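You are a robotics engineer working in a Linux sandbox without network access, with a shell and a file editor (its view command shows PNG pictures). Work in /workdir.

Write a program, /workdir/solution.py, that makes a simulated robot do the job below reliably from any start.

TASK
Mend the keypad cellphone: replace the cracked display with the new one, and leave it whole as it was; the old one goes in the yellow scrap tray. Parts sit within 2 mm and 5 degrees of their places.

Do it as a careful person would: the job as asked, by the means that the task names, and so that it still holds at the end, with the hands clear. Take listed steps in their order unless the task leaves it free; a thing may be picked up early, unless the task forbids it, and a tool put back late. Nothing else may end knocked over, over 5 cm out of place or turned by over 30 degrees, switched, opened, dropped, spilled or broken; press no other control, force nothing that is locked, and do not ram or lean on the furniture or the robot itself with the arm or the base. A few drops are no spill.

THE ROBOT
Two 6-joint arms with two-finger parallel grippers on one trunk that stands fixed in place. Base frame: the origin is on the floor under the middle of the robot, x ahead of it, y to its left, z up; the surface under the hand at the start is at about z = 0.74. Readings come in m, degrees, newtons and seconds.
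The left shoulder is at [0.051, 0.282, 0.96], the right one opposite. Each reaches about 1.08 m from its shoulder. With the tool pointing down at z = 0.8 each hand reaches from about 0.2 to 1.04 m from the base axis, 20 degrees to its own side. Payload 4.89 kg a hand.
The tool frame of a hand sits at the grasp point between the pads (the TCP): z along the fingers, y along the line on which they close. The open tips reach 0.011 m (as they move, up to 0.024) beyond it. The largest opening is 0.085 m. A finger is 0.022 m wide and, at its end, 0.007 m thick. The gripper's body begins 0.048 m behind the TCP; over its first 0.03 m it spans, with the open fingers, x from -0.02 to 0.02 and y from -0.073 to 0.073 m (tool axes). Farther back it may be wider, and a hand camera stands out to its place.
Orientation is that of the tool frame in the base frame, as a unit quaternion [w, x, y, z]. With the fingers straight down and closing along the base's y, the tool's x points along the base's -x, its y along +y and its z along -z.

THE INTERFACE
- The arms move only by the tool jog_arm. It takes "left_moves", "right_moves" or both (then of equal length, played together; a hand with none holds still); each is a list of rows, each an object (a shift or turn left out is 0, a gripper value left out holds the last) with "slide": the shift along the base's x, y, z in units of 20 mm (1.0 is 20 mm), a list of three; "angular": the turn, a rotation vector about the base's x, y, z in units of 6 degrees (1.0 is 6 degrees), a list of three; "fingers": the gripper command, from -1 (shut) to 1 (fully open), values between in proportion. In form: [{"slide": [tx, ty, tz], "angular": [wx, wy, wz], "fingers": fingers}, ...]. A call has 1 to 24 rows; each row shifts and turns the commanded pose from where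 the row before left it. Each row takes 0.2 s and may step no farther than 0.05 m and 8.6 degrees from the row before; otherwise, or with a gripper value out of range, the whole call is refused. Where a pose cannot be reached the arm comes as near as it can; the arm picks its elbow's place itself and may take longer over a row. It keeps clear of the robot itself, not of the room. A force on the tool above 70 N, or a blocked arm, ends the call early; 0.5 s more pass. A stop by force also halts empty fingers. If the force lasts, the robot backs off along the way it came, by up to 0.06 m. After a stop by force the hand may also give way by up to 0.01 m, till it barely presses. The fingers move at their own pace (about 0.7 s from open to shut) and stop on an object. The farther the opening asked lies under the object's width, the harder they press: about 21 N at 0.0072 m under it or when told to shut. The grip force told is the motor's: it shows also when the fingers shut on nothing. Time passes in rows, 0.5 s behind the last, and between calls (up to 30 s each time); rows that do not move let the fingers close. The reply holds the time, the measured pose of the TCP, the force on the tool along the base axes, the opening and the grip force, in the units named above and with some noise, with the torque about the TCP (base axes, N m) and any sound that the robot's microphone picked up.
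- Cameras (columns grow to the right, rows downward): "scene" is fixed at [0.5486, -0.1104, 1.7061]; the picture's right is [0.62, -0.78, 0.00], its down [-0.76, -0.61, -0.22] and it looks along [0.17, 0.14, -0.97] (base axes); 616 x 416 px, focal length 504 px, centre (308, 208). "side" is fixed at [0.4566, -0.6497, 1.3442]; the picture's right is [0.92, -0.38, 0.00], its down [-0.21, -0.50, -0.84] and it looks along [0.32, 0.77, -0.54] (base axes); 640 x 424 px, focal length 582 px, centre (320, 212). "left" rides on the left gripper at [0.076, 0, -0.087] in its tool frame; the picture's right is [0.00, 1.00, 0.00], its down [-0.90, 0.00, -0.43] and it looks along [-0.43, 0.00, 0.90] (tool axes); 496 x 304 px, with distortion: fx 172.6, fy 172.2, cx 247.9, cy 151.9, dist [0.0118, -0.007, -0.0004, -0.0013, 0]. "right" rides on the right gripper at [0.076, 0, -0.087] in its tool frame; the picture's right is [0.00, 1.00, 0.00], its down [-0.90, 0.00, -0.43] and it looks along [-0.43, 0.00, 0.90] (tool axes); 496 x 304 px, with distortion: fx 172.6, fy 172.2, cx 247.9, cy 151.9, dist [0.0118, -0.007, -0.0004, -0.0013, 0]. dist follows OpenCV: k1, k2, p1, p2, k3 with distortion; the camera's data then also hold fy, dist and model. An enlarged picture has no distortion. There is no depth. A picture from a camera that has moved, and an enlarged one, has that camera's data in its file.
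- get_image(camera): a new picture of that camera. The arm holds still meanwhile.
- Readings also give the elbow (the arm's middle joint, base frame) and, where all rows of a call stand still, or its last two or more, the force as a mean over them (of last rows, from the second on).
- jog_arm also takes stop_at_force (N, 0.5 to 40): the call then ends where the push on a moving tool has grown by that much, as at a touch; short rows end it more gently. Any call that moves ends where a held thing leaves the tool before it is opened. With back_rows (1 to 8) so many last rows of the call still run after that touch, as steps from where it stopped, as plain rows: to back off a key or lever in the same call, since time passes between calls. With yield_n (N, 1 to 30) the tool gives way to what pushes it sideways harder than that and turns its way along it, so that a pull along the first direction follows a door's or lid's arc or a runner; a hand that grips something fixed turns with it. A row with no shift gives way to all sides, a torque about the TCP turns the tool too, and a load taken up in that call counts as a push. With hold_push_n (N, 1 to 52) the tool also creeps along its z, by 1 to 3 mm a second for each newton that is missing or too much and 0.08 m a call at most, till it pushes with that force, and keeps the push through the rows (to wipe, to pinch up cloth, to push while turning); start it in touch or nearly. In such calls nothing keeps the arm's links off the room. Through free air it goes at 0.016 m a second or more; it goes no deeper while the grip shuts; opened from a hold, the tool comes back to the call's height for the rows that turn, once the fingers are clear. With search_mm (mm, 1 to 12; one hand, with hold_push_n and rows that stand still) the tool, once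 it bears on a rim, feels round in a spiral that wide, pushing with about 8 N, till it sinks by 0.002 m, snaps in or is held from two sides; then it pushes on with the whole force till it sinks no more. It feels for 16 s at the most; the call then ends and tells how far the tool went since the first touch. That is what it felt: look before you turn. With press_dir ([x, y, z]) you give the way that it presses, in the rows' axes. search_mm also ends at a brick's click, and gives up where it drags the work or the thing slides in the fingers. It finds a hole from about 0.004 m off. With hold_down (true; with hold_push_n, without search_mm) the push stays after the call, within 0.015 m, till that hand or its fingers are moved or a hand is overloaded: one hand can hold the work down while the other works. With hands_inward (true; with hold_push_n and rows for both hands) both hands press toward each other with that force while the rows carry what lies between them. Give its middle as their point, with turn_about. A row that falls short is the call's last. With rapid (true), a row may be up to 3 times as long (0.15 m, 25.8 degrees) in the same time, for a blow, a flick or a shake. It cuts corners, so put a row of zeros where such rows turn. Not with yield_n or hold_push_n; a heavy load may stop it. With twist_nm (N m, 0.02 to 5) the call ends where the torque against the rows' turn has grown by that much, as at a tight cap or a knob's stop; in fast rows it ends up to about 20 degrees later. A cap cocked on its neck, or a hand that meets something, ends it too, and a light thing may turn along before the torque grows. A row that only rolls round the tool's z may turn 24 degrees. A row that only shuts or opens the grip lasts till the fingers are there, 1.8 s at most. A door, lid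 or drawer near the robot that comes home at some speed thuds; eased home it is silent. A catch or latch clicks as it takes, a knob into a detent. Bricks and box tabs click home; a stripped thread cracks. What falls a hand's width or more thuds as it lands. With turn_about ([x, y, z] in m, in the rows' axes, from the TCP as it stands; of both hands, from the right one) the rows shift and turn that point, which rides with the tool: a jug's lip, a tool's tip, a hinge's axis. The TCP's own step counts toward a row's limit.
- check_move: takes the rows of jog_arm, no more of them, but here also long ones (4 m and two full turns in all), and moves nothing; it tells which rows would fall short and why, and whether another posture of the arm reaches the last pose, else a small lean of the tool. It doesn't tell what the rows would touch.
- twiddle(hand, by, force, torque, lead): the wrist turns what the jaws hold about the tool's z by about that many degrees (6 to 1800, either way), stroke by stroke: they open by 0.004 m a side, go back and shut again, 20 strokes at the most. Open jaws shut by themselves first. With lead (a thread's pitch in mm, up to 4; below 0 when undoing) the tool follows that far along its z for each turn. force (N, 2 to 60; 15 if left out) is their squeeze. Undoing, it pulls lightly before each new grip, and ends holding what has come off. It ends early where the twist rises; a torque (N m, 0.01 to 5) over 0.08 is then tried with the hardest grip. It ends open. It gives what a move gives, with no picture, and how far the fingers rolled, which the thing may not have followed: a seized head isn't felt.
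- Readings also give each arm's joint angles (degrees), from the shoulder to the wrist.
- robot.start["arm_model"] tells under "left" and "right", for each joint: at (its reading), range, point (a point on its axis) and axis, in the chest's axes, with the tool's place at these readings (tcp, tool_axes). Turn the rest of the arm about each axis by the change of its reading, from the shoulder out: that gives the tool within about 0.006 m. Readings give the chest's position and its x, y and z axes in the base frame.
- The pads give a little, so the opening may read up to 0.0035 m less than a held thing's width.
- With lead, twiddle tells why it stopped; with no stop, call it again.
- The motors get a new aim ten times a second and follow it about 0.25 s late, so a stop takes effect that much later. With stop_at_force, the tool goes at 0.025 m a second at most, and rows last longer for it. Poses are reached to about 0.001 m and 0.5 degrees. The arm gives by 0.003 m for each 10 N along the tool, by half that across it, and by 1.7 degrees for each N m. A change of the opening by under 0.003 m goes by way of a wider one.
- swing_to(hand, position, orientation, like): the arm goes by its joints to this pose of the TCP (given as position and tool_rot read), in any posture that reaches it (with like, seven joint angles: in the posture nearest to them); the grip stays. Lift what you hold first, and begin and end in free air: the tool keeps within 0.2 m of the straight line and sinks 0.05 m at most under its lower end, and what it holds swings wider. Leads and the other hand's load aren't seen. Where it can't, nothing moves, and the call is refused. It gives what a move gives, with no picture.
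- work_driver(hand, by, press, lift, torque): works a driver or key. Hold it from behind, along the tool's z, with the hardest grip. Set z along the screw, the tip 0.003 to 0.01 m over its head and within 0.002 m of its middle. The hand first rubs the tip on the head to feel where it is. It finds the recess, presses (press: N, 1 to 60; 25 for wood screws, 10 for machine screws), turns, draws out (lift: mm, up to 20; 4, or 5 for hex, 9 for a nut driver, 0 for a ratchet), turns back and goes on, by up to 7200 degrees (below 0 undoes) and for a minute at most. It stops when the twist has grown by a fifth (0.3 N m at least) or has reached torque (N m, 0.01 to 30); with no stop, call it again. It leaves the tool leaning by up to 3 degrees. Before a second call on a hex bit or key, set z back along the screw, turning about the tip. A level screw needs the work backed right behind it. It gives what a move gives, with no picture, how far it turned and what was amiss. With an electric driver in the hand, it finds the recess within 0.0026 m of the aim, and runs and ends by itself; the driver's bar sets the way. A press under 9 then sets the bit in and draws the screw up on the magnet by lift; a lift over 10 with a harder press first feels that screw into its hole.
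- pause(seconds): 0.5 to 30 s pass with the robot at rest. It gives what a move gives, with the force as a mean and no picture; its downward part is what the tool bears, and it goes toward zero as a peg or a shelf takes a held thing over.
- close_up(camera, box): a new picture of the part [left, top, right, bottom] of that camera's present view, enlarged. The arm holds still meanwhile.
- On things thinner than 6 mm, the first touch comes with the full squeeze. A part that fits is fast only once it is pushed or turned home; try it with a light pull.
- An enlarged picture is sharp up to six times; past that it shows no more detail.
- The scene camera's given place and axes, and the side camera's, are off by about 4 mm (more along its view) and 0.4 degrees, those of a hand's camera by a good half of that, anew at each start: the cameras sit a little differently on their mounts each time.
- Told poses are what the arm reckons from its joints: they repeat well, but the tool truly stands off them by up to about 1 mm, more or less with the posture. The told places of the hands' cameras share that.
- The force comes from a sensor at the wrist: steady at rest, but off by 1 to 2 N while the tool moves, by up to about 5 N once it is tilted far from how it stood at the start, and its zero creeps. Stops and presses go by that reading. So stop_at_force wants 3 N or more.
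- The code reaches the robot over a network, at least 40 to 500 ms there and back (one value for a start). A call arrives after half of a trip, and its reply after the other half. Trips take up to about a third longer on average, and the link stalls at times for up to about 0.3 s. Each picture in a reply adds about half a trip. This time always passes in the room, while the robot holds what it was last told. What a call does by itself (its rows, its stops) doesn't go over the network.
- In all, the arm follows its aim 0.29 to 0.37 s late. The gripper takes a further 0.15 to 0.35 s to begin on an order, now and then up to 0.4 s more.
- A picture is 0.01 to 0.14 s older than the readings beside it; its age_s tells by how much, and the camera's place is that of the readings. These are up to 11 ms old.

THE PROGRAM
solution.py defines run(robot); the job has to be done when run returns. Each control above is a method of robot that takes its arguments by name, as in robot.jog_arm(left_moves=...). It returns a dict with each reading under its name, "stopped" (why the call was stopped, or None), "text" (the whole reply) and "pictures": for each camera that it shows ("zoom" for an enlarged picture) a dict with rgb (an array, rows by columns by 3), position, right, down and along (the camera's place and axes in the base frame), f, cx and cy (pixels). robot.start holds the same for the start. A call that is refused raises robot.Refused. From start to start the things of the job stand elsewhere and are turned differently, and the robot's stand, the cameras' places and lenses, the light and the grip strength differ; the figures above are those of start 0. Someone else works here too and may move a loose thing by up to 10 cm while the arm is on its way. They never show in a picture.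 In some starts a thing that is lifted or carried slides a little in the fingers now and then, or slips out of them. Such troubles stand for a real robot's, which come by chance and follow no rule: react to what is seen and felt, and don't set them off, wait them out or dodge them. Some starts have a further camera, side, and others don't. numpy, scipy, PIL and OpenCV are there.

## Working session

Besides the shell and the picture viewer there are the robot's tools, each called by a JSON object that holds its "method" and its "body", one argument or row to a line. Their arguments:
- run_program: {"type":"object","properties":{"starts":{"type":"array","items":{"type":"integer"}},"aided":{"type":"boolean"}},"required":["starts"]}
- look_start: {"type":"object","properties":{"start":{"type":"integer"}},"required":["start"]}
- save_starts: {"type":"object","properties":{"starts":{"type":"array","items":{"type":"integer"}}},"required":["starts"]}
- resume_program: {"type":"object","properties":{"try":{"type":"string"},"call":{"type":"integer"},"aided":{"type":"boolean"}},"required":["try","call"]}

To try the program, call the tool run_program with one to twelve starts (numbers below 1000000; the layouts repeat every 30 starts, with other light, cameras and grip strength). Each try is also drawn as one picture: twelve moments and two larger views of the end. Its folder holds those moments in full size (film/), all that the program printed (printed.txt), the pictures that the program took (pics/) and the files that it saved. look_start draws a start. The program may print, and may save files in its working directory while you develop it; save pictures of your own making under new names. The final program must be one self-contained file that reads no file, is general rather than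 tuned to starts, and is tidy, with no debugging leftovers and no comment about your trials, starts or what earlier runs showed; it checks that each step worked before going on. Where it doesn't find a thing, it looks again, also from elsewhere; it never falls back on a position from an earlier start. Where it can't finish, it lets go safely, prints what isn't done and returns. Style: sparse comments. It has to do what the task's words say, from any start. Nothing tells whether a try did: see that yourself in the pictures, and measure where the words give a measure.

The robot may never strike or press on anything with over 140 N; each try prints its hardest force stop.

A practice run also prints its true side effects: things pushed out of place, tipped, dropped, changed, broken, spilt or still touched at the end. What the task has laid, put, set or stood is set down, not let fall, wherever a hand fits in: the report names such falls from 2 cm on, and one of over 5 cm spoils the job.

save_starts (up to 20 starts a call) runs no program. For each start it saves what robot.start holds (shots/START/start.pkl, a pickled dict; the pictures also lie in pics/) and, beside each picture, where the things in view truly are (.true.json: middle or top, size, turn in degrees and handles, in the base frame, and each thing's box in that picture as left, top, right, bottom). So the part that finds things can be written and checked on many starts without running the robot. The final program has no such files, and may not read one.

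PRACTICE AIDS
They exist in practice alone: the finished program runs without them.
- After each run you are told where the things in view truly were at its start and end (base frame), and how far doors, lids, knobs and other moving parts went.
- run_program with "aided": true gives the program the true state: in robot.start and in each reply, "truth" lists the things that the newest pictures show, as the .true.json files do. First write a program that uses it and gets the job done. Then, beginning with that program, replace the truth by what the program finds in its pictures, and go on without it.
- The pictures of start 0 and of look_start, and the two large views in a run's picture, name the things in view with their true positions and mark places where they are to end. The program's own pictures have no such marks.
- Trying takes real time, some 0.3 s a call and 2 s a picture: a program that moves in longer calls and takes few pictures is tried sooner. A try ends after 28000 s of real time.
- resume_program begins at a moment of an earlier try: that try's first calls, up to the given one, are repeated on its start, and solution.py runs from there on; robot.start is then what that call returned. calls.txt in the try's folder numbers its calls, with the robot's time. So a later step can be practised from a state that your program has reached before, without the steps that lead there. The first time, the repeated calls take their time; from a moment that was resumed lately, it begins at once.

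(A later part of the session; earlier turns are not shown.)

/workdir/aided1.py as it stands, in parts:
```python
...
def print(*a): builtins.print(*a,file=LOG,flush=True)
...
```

View /workdir/pics/m1.png

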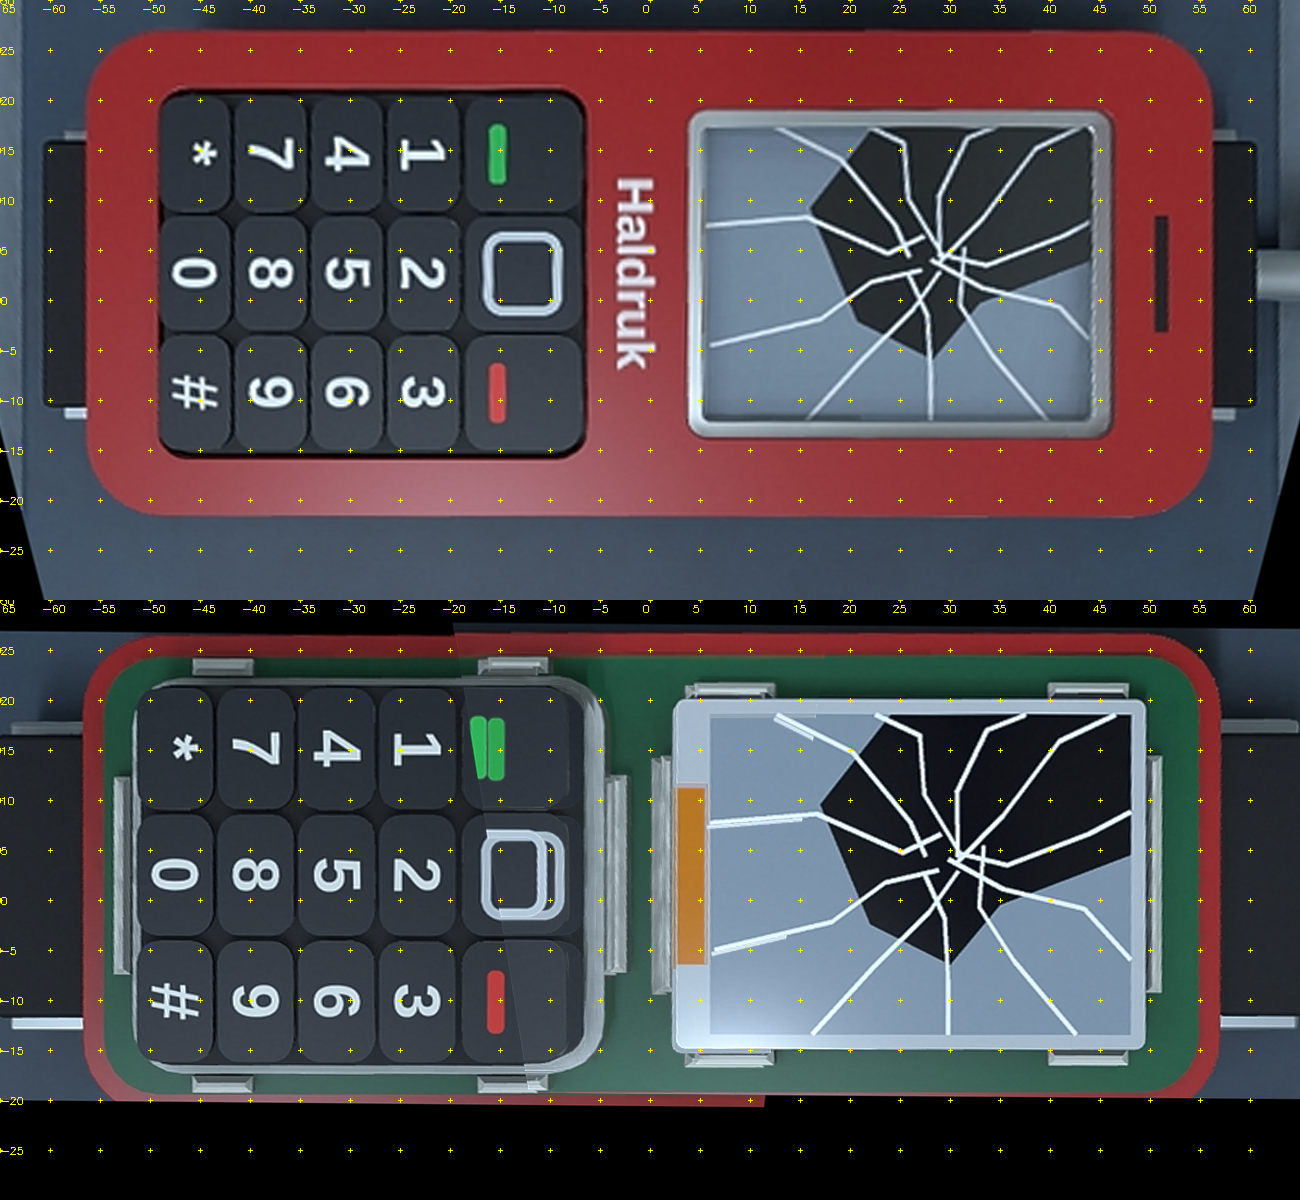

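```bash
cd /workdir && ls && cat solution.py | head -150 && ls runs | tail -40
```

```text
aided1.py
lib0.py
pics
runs
shots
solution.py
src
start0
tools
import numpy as np, pickle
from scipy.spatial.transform import Rotation as Rot
np.set_printoptions(precision=4,suppress=True,linewidth=160)
DOWN=Rot.from_quat([0,1,0,0])
def ori(yaw=0,pitch=0): return Rot.from_euler('z',yaw,degrees=True)*Rot.from_euler('y',pitch,degrees=True)*DOWN
class Hand:
    def __init__(s,robot,side):
        s.r=robot;s.side=side;s.last=robot.start
    @property
    def p(s): return np.array(s.last[s.side+'_position'])
    @property
    def R(s):
        w,x,y,z=s.last[s.side+'_tool_rot'];return Rot.from_quat([x,y,z,w])
    @property
    def f(s): return np.array(s.last[s.side+'_force'])
    @property
    def w(s): return s.last[s.side+'_grip_width']
    def say(s,tag=''):
        extra=[l for l in s.last['text'].split('\n') if not l.startswith(('left_','right_','chest','clock','left joints','right joints','stopped'))]
        print(tag,'t',s.last['clock'],'p',s.p,'r',(s.R*DOWN.inv()).as_rotvec(degrees=True).round(2),'f',s.f,'tq',s.last[s.side+'_ft_torque'],'w',s.w,s.last[s.side+'_finger_force'],s.last['stopped'],extra)
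    def jog(s,rows,**k):
        s.last=s.r.jog_arm(**{s.side+'_moves':rows},**k);s.say();return s.last
    def go(s,p,R=None,step=0.03,width=None,hold=0,**k):
        d=np.array(p)-s.p
        a=np.zeros(3) if R is None else (R*s.R.inv()).as_rotvec(degrees=True)
        return s.by(d,a,step,width,hold,**k)
    def by(s,d,a=(0,0,0),step=0.03,width=None,hold=0,**k):
        d=np.array(d,float);a=np.array(a,float)
        n=int(min(24-hold,max(1,np.ceil(np.linalg.norm(d)/step),np.ceil(np.linalg.norm(a)/8))))
        rows=[{'slide':(d/n/0.02).tolist(),'angular':(a/n/6).tolist()} for _ in range(n)]+[{'slide':[0,0,0]} for _ in range(hold)]
        if width is not None: rows[0]['fingers']=width/0.0425-1
        return s.jog(rows,**k)
    def grip(s,width,n=1):
        return s.jog([{'fingers':width/0.0425-1}]+[{'slide':[0,0,0]}]*n)
def tip(w): return np.interp(w,[0,0.02,0.0356,0.0436,0.0504,0.0605,0.0706,0.0853],[0.0237,0.0238,0.0228,0.0218,0.0208,0.0185,0.0157,0.0107])
def proj(c,P):
    d=np.array(P)-c['position'];z=d@c['along']
    return np.stack([c['cx']+c['f']*(d@c['right'])/z,c['cy']+c['f']*(d@c['down'])/z],-1)
CAMS={}
def zoom_fixed(robot,cam,P,half=0.07):
    if cam not in CAMS: CAMS[cam]=robot.start['pictures'].get(cam) or robot.get_image(camera=cam)['pictures'][cam]
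    c=CAMS[cam];u,v=proj(c,P);r=half*c['f']/np.linalg.norm(np.array(P)-c['position'])
    return robot.close_up(camera=cam,box=[int(u-r),int(v-r*.66),int(u+r),int(v+r*.66)])
def fine(h,p,R,**k):
    h.go(p,R,**k)
    for i in range(2):
        if np.linalg.norm(h.p-p)>0.0003: h.go(p,R)
def truth(r,*names):
    for t in r.get('truth',[]):
        if any(n in t['name'] for n in names): print('   TRUE',{k:v for k,v in t.items() if k!='box'})
class Hand2(Hand):
    def __init__(s,robot,side):
        super().__init__(robot,side);s.cp=s.p;s.cR=s.R
    def say(s,tag=''):
        extra=[l for l in s.last['text'].split('\n') if not l.startswith(('left_','right_','chest','clock','left joints','right joints','stopped'))]
        print(tag,'t',s.last['clock'],'p',s.p,'e',((s.p-s.cp)*1000).round(1),'r',(s.R*s.cR.inv()).as_rotvec(degrees=True).round(2),'f',s.f,'tq',s.last[s.side+'_ft_torque'],'w',s.w,s.last[s.side+'_finger_force'],(s.last['stopped'] or '')[:60],extra)
    def jog(s,rows,**k):
        s.last=s.r.jog_arm(**{s.side+'_moves':rows},**k)
        d=sum(np.array(r.get('slide',[0,0,0]),float) for r in rows)*0.02
        for r in rows: s.cR=Rot.from_rotvec(np.array(r.get('angular',[0,0,0]))*6,degrees=True)*s.cR
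        if s.last['stopped'] and np.linalg.norm(d)>0:
            u=d/np.linalg.norm(d);s.cp=s.cp+u*((s.p-s.cp)@u)
        else: s.cp=s.cp+d
        s.say();return s.last
    def go(s,p,R=None,step=0.03,width=None,hold=0,**k):
        d=np.array(p)-s.cp
        a=np.zeros(3) if R is None else (R*s.cR.inv()).as_rotvec(degrees=True)
        return s.by(d,a,step,width,hold,**k)
    def z(s,z,**k): return s.by([0,0,z-s.cp[2]],**k)
import builtins
LOG=open('log.txt','w')
def print(*a): builtins.print(*a,file=LOG,flush=True)
def run(robot):
    h=Hand2(robot,'left');shots=[]
    c=np.array([t for t in robot.start['truth'] if t['name']=='phone fascia'][0]['centre']);c[2]=0
    def shot(tag,P,half):
        cam=dict(position=h.p+h.R.apply([0.076,0,-0.087]),right=h.R.apply([0,1,0]),down=h.R.apply([-.902,0,-.431]),along=h.R.apply([-.431,0,.902]),f=172.6,cx=248,cy=152)
        u,v=proj(cam,P);r=half*172.6/np.linalg.norm(P-cam['position'])
        v=max(v,r);r=robot.close_up(camera='left',box=[int(u-r*1.63),int(v-r),int(u+r*1.63),int(v+r)])
        shots.append(dict(tag=tag,pic=r['pictures']['zoom'],p=h.p,R=h.R.as_matrix(),w=h.w,truth={t['name']:t for t in r['truth']}))
        pickle.dump(shots,open('shots.pkl','wb'))
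    def tour(tag,P,half):
        P=c+P
        h.z(0.82)
        for yaw,dx,z in ((0,0,0.82),(0,0.076,0.82),(0,0.03,0.90),(90,0.076,0.82),(90,0,0.82),(-80,0.02,0.82)):
            d=Rot.from_euler('z',yaw,degrees=True).apply([dx,0,0])
            h.go([P[0]+d[0],P[1]+d[1],z],ori(yaw),hold=2,width=0.085);shot(tag,P,half*(0.7 if yaw else 1))
        h.go([P[0],P[1],0.82],ori())
    def pick(x,y,zf,w):
        h.go(c+[x,y,0.82],ori(),width=w+0.005)
        h.z(zf+tip(w)+0.007,step=0.01,hold=2)
        h.by([0,0,-0.012],step=0.001,stop_at_force=3)
        h.grip(w-0.01)
        h.z(0.82,step=0.005)
        shot('held %.3f'%w,h.p-[0,0,0.02],0.06 if w==0.05 else 0.03);truth({'truth':list(shots[-1]['truth'].values())},'display','fascia')
    def put(x,y,ztip,w):
        h.go(c+[x,y,0.82],ori())
        h.z(ztip+tip(w)+0.008,step=0.01,hold=2)
        h.by([0,0,-0.012],step=0.001,stop_at_force=3)
        h.grip(w+0.008)
        h.z(0.82,step=0.01)
    Hand2(robot,'right').go([0.45,-0.55,1.05]);h.go(c+[0,0,0.85],ori())
    tour('closed',[0,0,0.78],0.068)
    h.go(c+[0,0,0.82],ori(),width=0.058);h.z(0.7964,step=0.005);h.grip(0.04);h.z(0.82,step=0.002)
    put(0,-0.105,0.7485,0.05)
    tour('fascia',[0,-0.105,0.755],0.068)
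    tour('bracket on',[0.026,0,0.777],0.04)
    pick(0.026,0,0.774,0.043);put(0.055,0.2,0.746,0.043)
    tour('bracket',[0.055,0.2,0.75],0.036)
    tour('cracked on',[0.026,0,0.777],0.04)
    pick(0.026,0,0.774,0.035);put(0,-0.203,0.75,0.035)
    tour('pocket',[0.026,0,0.777],0.04)
    tour('keypad',[-0.028,0,0.777],0.04)
    tour('new',[-0.035,0.12,0.758],0.032)
    h.go(c+[-0.035,0.12,0.82],ori(),width=0.040);h.z(0.7535+tip(0.035),step=0.005,hold=2);h.grip(0.025);h.z(0.82,step=0.005)
    shot('held new',h.p-[0,0,0.02],0.03);truth({'truth':list(shots[-1]['truth'].values())},'new')
003_start0
004_start0
005_start0
006_start0
007_start0
008_start0
009_start1
009_start13
009_start19
009_start22
009_start3
009_start4
009_start6
009_start9
010_start1
011_start1
012_start1
013_start1
014_start21
014_start26
015_start21
015_start26
```

```bash
cd /workdir && cat lib0.py && cat aided1.py && cat tools/rect.py tools/show.py
```

```text
import numpy as np, pickle
from scipy.spatial.transform import Rotation as Rot
np.set_printoptions(precision=4,suppress=True,linewidth=160)
DOWN=Rot.from_quat([0,1,0,0])
def ori(yaw=0,pitch=0): return Rot.from_euler('z',yaw,degrees=True)*Rot.from_euler('y',pitch,degrees=True)*DOWN
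class Hand:
    def __init__(s,robot,side):
        s.r=robot;s.side=side;s.last=robot.start
    @property
    def p(s): return np.array(s.last[s.side+'_position'])
    @property
    def R(s):
        w,x,y,z=s.last[s.side+'_tool_rot'];return Rot.from_quat([x,y,z,w])
    @property
    def f(s): return np.array(s.last[s.side+'_force'])
    @property
    def w(s): return s.last[s.side+'_grip_width']
    def say(s,tag=''):
        extra=[l for l in s.last['text'].split('\n') if not l.startswith(('left_','right_','chest','clock','left joints','right joints','stopped'))]
        print(tag,'t',s.last['clock'],'p',s.p,'r',(s.R*DOWN.inv()).as_rotvec(degrees=True).round(2),'f',s.f,'tq',s.last[s.side+'_ft_torque'],'w',s.w,s.last[s.side+'_finger_force'],s.last['stopped'],extra)
    def jog(s,rows,**k):
        s.last=s.r.jog_arm(**{s.side+'_moves':rows},**k);s.say();return s.last
    def go(s,p,R=None,step=0.03,width=None,hold=0,**k):
        d=np.array(p)-s.p
        a=np.zeros(3) if R is None else (R*s.R.inv()).as_rotvec(degrees=True)
        return s.by(d,a,step,width,hold,**k)
    def by(s,d,a=(0,0,0),step=0.03,width=None,hold=0,**k):
        d=np.array(d,float);a=np.array(a,float)
        n=int(min(24-hold,max(1,np.ceil(np.linalg.norm(d)/step),np.ceil(np.linalg.norm(a)/8))))
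        rows=[{'slide':(d/n/0.02).tolist(),'angular':(a/n/6).tolist()} for _ in range(n)]+[{'slide':[0,0,0]} for _ in range(hold)]
        if width is not None: rows[0]['fingers']=width/0.0425-1
        return s.jog(rows,**k)
    def grip(s,width,n=1):
        return s.jog([{'fingers':width/0.0425-1}]+[{'slide':[0,0,0]}]*n)
def tip(w): return np.interp(w,[0,0.02,0.0356,0.0436,0.0504,0.0605,0.0706,0.0853],[0.0237,0.0238,0.0228,0.0218,0.0208,0.0185,0.0157,0.0107])
def proj(c,P):
    d=np.array(P)-c['position'];z=d@c['along']
    return np.stack([c['cx']+c['f']*(d@c['right'])/z,c['cy']+c['f']*(d@c['down'])/z],-1)
CAMS={}
def zoom_fixed(robot,cam,P,half=0.07):
    if cam not in CAMS: CAMS[cam]=robot.start['pictures'].get(cam) or robot.get_image(camera=cam)['pictures'][cam]
    c=CAMS[cam];u,v=proj(c,P);r=half*c['f']/np.linalg.norm(np.array(P)-c['position'])
    return robot.close_up(camera=cam,box=[int(u-r),int(v-r*.66),int(u+r),int(v+r*.66)])
def fine(h,p,R,**k):
    h.go(p,R,**k)
    for i in range(2):
        if np.linalg.norm(h.p-p)>0.0003: h.go(p,R)
def truth(r,*names):
    for t in r.get('truth',[]):
        if any(n in t['name'] for n in names): print('   TRUE',{k:v for k,v in t.items() if k!='box'})
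class Hand2(Hand):
    def __init__(s,robot,side):
        super().__init__(robot,side);s.cp=s.p;s.cR=s.R
    def say(s,tag=''):
        extra=[l for l in s.last['text'].split('\n') if not l.startswith(('left_','right_','chest','clock','left joints','right joints','stopped'))]
        print(tag,'t',s.last['clock'],'p',s.p,'e',((s.p-s.cp)*1000).round(1),'r',(s.R*s.cR.inv()).as_rotvec(degrees=True).round(2),'f',s.f,'tq',s.last[s.side+'_ft_torque'],'w',s.w,s.last[s.side+'_finger_force'],(s.last['stopped'] or '')[:60],extra)
    def jog(s,rows,**k):
        s.last=s.r.jog_arm(**{s.side+'_moves':rows},**k)
        d=sum(np.array(r.get('slide',[0,0,0]),float) for r in rows)*0.02
        for r in rows: s.cR=Rot.from_rotvec(np.array(r.get('angular',[0,0,0]))*6,degrees=True)*s.cR
        if s.last['stopped'] and np.linalg.norm(d)>0:
            u=d/np.linalg.norm(d);s.cp=s.cp+u*((s.p-s.cp)@u)
        else: s.cp=s.cp+d
        s.say();return s.last
    def go(s,p,R=None,step=0.03,width=None,hold=0,**k):
        d=np.array(p)-s.cp
        a=np.zeros(3) if R is None else (R*s.cR.inv()).as_rotvec(degrees=True)
        return s.by(d,a,step,width,hold,**k)
    def z(s,z,**k): return s.by([0,0,z-s.cp[2]],**k)
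import numpy as np, pickle
from scipy.spatial.transform import Rotation as Rot
np.set_printoptions(precision=4,suppress=True,linewidth=160)
DOWN=Rot.from_quat([0,1,0,0])
def ori(yaw=0,pitch=0): return Rot.from_euler('z',yaw,degrees=True)*Rot.from_euler('y',pitch,degrees=True)*DOWN
class Hand:
    def __init__(s,robot,side):
        s.r=robot;s.side=side;s.last=robot.start
    @property
    def p(s): return np.array(s.last[s.side+'_position'])
    @property
    def R(s):
        w,x,y,z=s.last[s.side+'_tool_rot'];return Rot.from_quat([x,y,z,w])
    @property
    def f(s): return np.array(s.last[s.side+'_force'])
    @property
    def w(s): return s.last[s.side+'_grip_width']
    def say(s,tag=''):
        extra=[l for l in s.last['text'].split('\n') if not l.startswith(('left_','right_','chest','clock','left joints','right joints','stopped'))]
        print(tag,'t',s.last['clock'],'p',s.p,'r',(s.R*DOWN.inv()).as_rotvec(degrees=True).round(2),'f',s.f,'tq',s.last[s.side+'_ft_torque'],'w',s.w,s.last[s.side+'_finger_force'],s.last['stopped'],extra)
    def jog(s,rows,**k):
        s.last=s.r.jog_arm(**{s.side+'_moves':rows},**k);s.say();return s.last
    def go(s,p,R=None,step=0.03,width=None,hold=0,**k):
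        d=np.array(p)-s.p
        a=np.zeros(3) if R is None else (R*s.R.inv()).as_rotvec(degrees=True)
        return s.by(d,a,step,width,hold,**k)
    def by(s,d,a=(0,0,0),step=0.03,width=None,hold=0,**k):
        d=np.array(d,float);a=np.array(a,float)
        n=int(min(24-hold,max(1,np.ceil(np.linalg.norm(d)/step),np.ceil(np.linalg.norm(a)/8))))
        rows=[{'slide':(d/n/0.02).tolist(),'angular':(a/n/6).tolist()} for _ in range(n)]+[{'slide':[0,0,0]} for _ in range(hold)]
        if width is not None: rows[0]['fingers']=width/0.0425-1
        return s.jog(rows,**k)
    def grip(s,width,n=1):
        return s.jog([{'fingers':width/0.0425-1}]+[{'slide':[0,0,0]}]*n)
def tip(w): return np.interp(w,[0,0.02,0.0356,0.0436,0.0504,0.0605,0.0706,0.0853],[0.0237,0.0238,0.0228,0.0218,0.0208,0.0185,0.0157,0.0107])
def proj(c,P):
    d=np.array(P)-c['position'];z=d@c['along']
    return np.stack([c['cx']+c['f']*(d@c['right'])/z,c['cy']+c['f']*(d@c['down'])/z],-1)
CAMS={}
def zoom_fixed(robot,cam,P,half=0.07):
    if cam not in CAMS: CAMS[cam]=robot.start['pictures'].get(cam) or robot.get_image(camera=cam)['pictures'][cam]
    c=CAMS[cam];u,v=proj(c,P);r=half*c['f']/np.linalg.norm(np.array(P)-c['position'])
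    return robot.close_up(camera=cam,box=[int(u-r),int(v-r*.66),int(u+r),int(v+r*.66)])
def fine(h,p,R,**k):
    h.go(p,R,**k)
    for i in range(2):
        if np.linalg.norm(h.p-p)>0.0003: h.go(p,R)
def truth(r,*names):
    for t in r.get('truth',[]):
        if any(n in t['name'] for n in names): print('   TRUE',{k:v for k,v in t.items() if k!='box'})
class Hand2(Hand):
    def __init__(s,robot,side):
        super().__init__(robot,side);s.cp=s.p;s.cR=s.R
    def say(s,tag=''):
        extra=[l for l in s.last['text'].split('\n') if not l.startswith(('left_','right_','chest','clock','left joints','right joints','stopped'))]
        print(tag,'t',s.last['clock'],'p',s.p,'e',((s.p-s.cp)*1000).round(1),'r',(s.R*s.cR.inv()).as_rotvec(degrees=True).round(2),'f',s.f,'tq',s.last[s.side+'_ft_torque'],'w',s.w,s.last[s.side+'_finger_force'],(s.last['stopped'] or '')[:60],extra)
    def jog(s,rows,**k):
        s.last=s.r.jog_arm(**{s.side+'_moves':rows},**k)
        d=sum(np.array(r.get('slide',[0,0,0]),float) for r in rows)*0.02
        for r in rows: s.cR=Rot.from_rotvec(np.array(r.get('angular',[0,0,0]))*6,degrees=True)*s.cR
        if s.last['stopped'] and np.linalg.norm(d)>0:
            u=d/np.linalg.norm(d);s.cp=s.cp+u*((s.p-s.cp)@u)
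        else: s.cp=s.cp+d
        s.say();return s.last
    def go(s,p,R=None,step=0.03,width=None,hold=0,**k):
        d=np.array(p)-s.cp
        a=np.zeros(3) if R is None else (R*s.cR.inv()).as_rotvec(degrees=True)
        return s.by(d,a,step,width,hold,**k)
    def z(s,z,**k): return s.by([0,0,z-s.cp[2]],**k)
import builtins
LOG=open('log.txt','w')
def print(*a): builtins.print(*a,file=LOG,flush=True)
def run(robot):
    h=Hand2(robot,'left');T={};shots=[]
    def upd(r):
        for t in r.get('truth',[]):
            if 'cloth' in t['name'] or 'centre' not in t: continue
            o=T.get(t['name'])
            if o and (np.abs(np.subtract(o['centre'],t['centre'])).max()>0.0015 or abs(o['yaw']-t['yaw'])>0.9): print('   MOVED',t['name'],o['centre'],t['centre'],t['yaw'],t['tilt'])
            T[t['name']]=t
    upd(robot.start)
    def shot(tag,box=None):
        r=robot.close_up(camera='left',box=box) if box else robot.get_image(camera='left')
        upd(r)
        shots.append(dict(tag=tag,pic=list(r['pictures'].values())[0],p=h.p,R=h.R.as_matrix(),w=h.w,truth=dict(T)))
        pickle.dump(shots,open('shots.pkl','wb'))
    BIG=[118,80,378,239];SM=[168,110,328,208]
    def pose(n): return np.array(T[n]['centre']),T[n]['yaw']+90
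    def pick(name,up,w):
        print('PICK',name)
        for i in range(3):
            c,a=pose(name)
            h.go([c[0],c[1],0.82],ori(a),width=w+0.008,hold=1)
            shot('hover '+name,BIG if w>0.045 else SM)
            if np.linalg.norm(pose(name)[0]-c)<0.002: break
        h.z(T[name]['foot_top_z'][0]+up+tip(w),step=0.005,hold=2)
        h.grip(w-0.01)
        shot('grip '+name,BIG if w>0.045 else SM)
        h.by([0,0,0.006],step=0.001)
        h.z(0.815,step=0.01)
    def put(name,c,a,ztip,w,press=0):
        print('PUT',name)
        h.go([c[0],c[1],0.815],ori(a),hold=1)
        shot('held '+name,BIG if w>0.045 else SM)
        print('   INHAND',pose(name)[0]-h.p,pose(name)[1]-a,T[name]['tilt'])
        if h.w<w-0.005:
            h.z(0.9,width=0.085);shot('lost');zoom_fixed(robot,'side',pose(name)[0],0.1);raise SystemExit
        h.z(ztip+tip(w)+0.006,step=0.01,hold=2)
        h.by([0,0,-0.010],step=0.0007,stop_at_force=3)
        if press: h.by([0,0,-0.001*press],hold=2)
        h.grip(w+0.008)
        h.z(0.82,step=0.01,hold=1)
        shot('put '+name,BIG if w>0.045 else SM)
    c,a=pose('phone fascia')
    h.go([c[0],c[1],0.90],ori(),hold=2);shot('over')
    shot('cal',[158,70,338,180])
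    shot('fingers',[138,130,358,265])
    h.z(0.82,hold=2);shot('cal',BIG)
    for a in (-60,60):
        h.go(h.cp,ori(a),hold=2);shot('cal',BIG)
    h.go([c[0],c[1]-0.1,0.82],ori(),hold=2)
    h.z(0.785,hold=2);shot('fingers',[138,130,358,265])
    h.z(0.776,width=0.035,hold=4)
    h.by([0,0,-0.012],step=0.0007,stop_at_force=3)
    h.z(0.82)
    def site(dx,dy):
        c,a=pose('clamped keypad phone');return c+Rot.from_euler('z',a,degrees=True).apply([dx-0.0075,dy,0]),a
    pick('phone fascia',0.0025,0.05)
    put('phone fascia',*site(0,-0.105),0.7485,0.05)
    pick('display bracket',0.0015,0.043)
    put('display bracket',*site(0.055,0.195),0.7475,0.043)
    pick('cracked display',0.001,0.035)
    put('cracked display',*pose('yellow scrap tray'),0.751,0.035)
    c,a=site(0.026,0);h.go([c[0],c[1],0.82],ori(a),hold=2);shot('pocket',SM);shot('pocket',BIG)
    h.z(0.9,hold=1);shot('over');h.z(0.82)
    pick('new display',0.001,0.035)
    put('new display',*site(0.026,0),0.775,0.035,1)
    pick('display bracket',0.0015,0.043)
    put('display bracket',*site(0.026,0),0.7755,0.043,1)
    c,a=site(0,0);h.go([c[0],c[1],0.82],ori(a),hold=2);shot('open',BIG)
    pick('phone fascia',0.0025,0.05)
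    put('phone fascia',*site(0,0),0.7755,0.05,4)
    h.z(0.9)
import sys,pickle,numpy as np,cv2
sys.path.insert(0,'tools')
from show import *
def top(pic,c,z,hx,hy,res):
    xs=np.arange(-hx,hx,res);ys=np.arange(-hy,hy,res)
    X,Y=np.meshgrid(xs,ys);P=np.stack([c[0]+X/1000,c[1]-Y/1000,np.full_like(X,z)],-1)-pic['position']
    d=P@pic['along'];u=pic['cx']+pic['f']*(P@pic['right'])/d-.5;v=pic['cy']+pic['f']*(P@pic['down'])/d-.5
    im=cv2.remap(pic['rgb'],u.astype('f'),v.astype('f'),cv2.INTER_CUBIC)
    for x in range(-int(hx)//5*5,int(hx),5):
        k=int((x+hx)/res);cv2.putText(im,str(x),(k-8,12),0,.35,(255,255,0))
        for y in range(-int(hy)//5*5,int(hy),5):
            j=int((y+hy)/res);cv2.drawMarker(im,(k,j),(255,255,0),0,5)
            cv2.putText(im,str(-y),(0,j+4),0,.35,(255,255,0))
    return im
S=pickle.load(open('runs/015_start21/shots.pkl','rb'))
T={}
for s in S: T.setdefault(s['tag'],[]).append(s)
c=[0.655,0.025]
a=top(T['closed'][3]['pic'],c,0.7815,65,30,0.1)
b=np.maximum(top(T['keypad'][3]['pic'],c,0.774,65,30,0.1),top(T['cracked on'][3]['pic'],c,0.774,65,30,0.1))
mont([a,b],1,'pics/m1.png')
print([ (s['pic']['f'],s['pic']['cx'],s['pic']['cy']) for s in S[:4]])
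for s in S[:6]:
    p=s['pic'];print((s['R'].T@(p['position']-s['p'])).round(4),(s['R'].T@p['along']).round(4))
import sys,pickle,numpy as np
from PIL import Image,ImageDraw
def mont(ims,cols,out,sc=1):
    ims=[i if isinstance(i,Image.Image) else Image.fromarray(i) for i in ims]
    ims=[i.resize((int(i.width*sc),int(i.height*sc)),Image.LANCZOS) for i in ims]
    w=max(i.width for i in ims);h=max(i.height for i in ims);rows=(len(ims)+cols-1)//cols
    M=Image.new('RGB',(w*cols,h*rows))
    for k,i in enumerate(ims): M.paste(i,((k%cols)*w,(k//cols)*h))
    M.save(out)
def lab(rgb,t):
    i=Image.fromarray(rgb);ImageDraw.Draw(i).text((3,3),t,fill=(255,255,0));return i
if __name__=='__main__':
    ims=[]
    for a in sys.argv[3:]:
        run,tag=a.split(':')
        for k,s in enumerate(pickle.load(open(f'runs/{run}/shots.pkl','rb'))):
            if tag in s['tag']: ims.append(lab(s['pic']['rgb'],f"{run} {k} {s['tag']}"))
    mont(ims,int(sys.argv[1]),'pics/m1.png',float(sys.argv[2]))
```

```bash
cd /workdir && python3 tools/show.py 4 0.8 "015_start21:" && python3 -c "
import pickle
S=pickle.load(open('runs/015_start21/shots.pkl','rb'))
print(len(S));print(S[0]['pic'].keys());
for k,v in S[0]['truth'].items(): print(v)
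s=pickle.load(open('shots/0/start.pkl','rb'));print(s.keys());print({k:(v if k!='rgb' else v.shape) for k,v in s['pictures']['left'].items()});print({k:(v if k!='rgb' else v.shape) for k,v in s['pictures']['scene'].items()})
"; nproc; python3 -c "import cv2,scipy,numpy;print(cv2.__version__,scipy.__version__,numpy.__version__)"
```

```text
51
dict_keys(['position', 'right', 'down', 'along', 'f', 'cx', 'cy', 'age_s', 'rgb'])
{'name': 'keypad', 'centre': [0.627, 0.025, 0.778], 'size': [0.04, 0.047, 0.009], 'yaw': -90.0, 'tilt': 0, 'foot_top_z': [0.774, 0.783]}
{'name': 'new display', 'centre': [0.62, 0.145, 0.756], 'size': [0.035, 0.047, 0.004], 'yaw': -90.0, 'tilt': 0, 'foot_top_z': [0.754, 0.758]}
{'name': 'display bracket', 'centre': [0.681, 0.025, 0.777], 'size': [0.043, 0.055, 0.005], 'yaw': -90.0, 'tilt': 0, 'foot_top_z': [0.774, 0.779]}
{'name': 'phone fascia', 'centre': [0.655, 0.025, 0.777], 'size': [0.05, 0.116, 0.009], 'yaw': -90.0, 'tilt': 0, 'foot_top_z': [0.773, 0.782]}
{'name': 'cracked display', 'centre': [0.681, 0.025, 0.776], 'size': [0.035, 0.047, 0.004], 'yaw': -90.0, 'tilt': 0, 'foot_top_z': [0.774, 0.778]}
{'name': 'scrap', 'top': [0.655, -0.178, 0.75], 'size': [0.079, 0.104], 'yaw': -90.0}
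{'name': 'clamped keypad phone', 'centre': [0.663, 0.025, 0.761], 'size': [0.1, 0.171, 0.03], 'yaw': -90.0, 'tilt': 0, 'foot_top_z': [0.746, 0.776]}
{'name': 'grey repair mat', 'centre': [0.665, 0.025, 0.747], 'size': [0.52, 0.24, 0.014], 'yaw': -90.0, 'tilt': 0, 'foot_top_z': [0.74, 0.754]}
{'name': 'yellow scrap tray', 'centre': [0.655, -0.178, 0.757], 'size': [0.085, 0.11, 0.022], 'yaw': -90.0, 'tilt': 0, 'foot_top_z': [0.746, 0.768]}
{'name': 'display change leaflet', 'centre': [0.942, -0.025, 0.873], 'size': [0.42, 0.193, 0.265], 'yaw': -94.0, 'tilt': 0, 'foot_top_z': [0.74, 1.005]}
{'name': 'pink polishing cloth', 'centre': [0.64, -0.394, 0.758], 'corners': [[0.562, -0.424, 0.745], [0.706, -0.469, 0.752], [0.735, -0.368, 0.745], [0.608, -0.283, 0.752]], 'top_z': 0.804, 'own_corners': [[0.643, -0.475, 0.741], [0.579, -0.381, 0.741], [0.608, -0.283, 0.752], [0.685, -0.447, 0.741]], 'lies_open': 0.38}
{'name': 'yellow screen cloth', 'centre': [0.634, 0.471, 0.76], 'corners': [[0.589, 0.507, 0.77], [0.642, 0.353, 0.742], [0.701, 0.399, 0.747], [0.663, 0.546, 0.747]], 'top_z': 0.794, 'own_corners': [[0.672, 0.464, 0.741], [0.622, 0.553, 0.741], [0.592, 0.41, 0.745], [0.642, 0.353, 0.742]], 'lies_open': 0.22}
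dict_keys(['stopped', 'text', 'clock', 'left_position', 'left_tool_rot', 'left_force', 'left_ft_torque', 'left_grip_width', 'left_finger_force', 'left_joint angles', 'left_elbow', 'right_position', 'right_tool_rot', 'right_force', 'right_ft_torque', 'right_grip_width', 'right_finger_force', 'right_joint angles', 'right_elbow', 'chest position', 'chest axes', 'pictures', 'arm_model'])
{'position': array([0.495 , 0.252 , 1.1255]), 'right': array([8.0e-04, 1.0e+00, 1.1e-03]), 'down': array([ 0.9024, -0.0012,  0.431 ]), 'along': array([ 4.310e-01,  6.000e-04, -9.024e-01]), 'f': 172.6, 'cx': 247.9, 'cy': 151.9, 'fy': 172.2, 'dist': array([ 0.0118, -0.007 , -0.0004, -0.0013,  0.    ]), 'model': 'radial', 'age_s': 0.048, 'rgb': (304, 496, 3)}
{'position': array([ 0.5486, -0.1104,  1.7061]), 'right': array([ 0.6217, -0.7833,  0.    ]), 'down': array([-0.7637, -0.6061, -0.2224]), 'along': array([ 0.1742,  0.1383, -0.975 ]), 'f': 503.6, 'cx': 308.0, 'cy': 208.0, 'age_s': 0.107, 'rgb': (416, 616, 3)}
2
4.12.0 1.16.1 2.3.5
```

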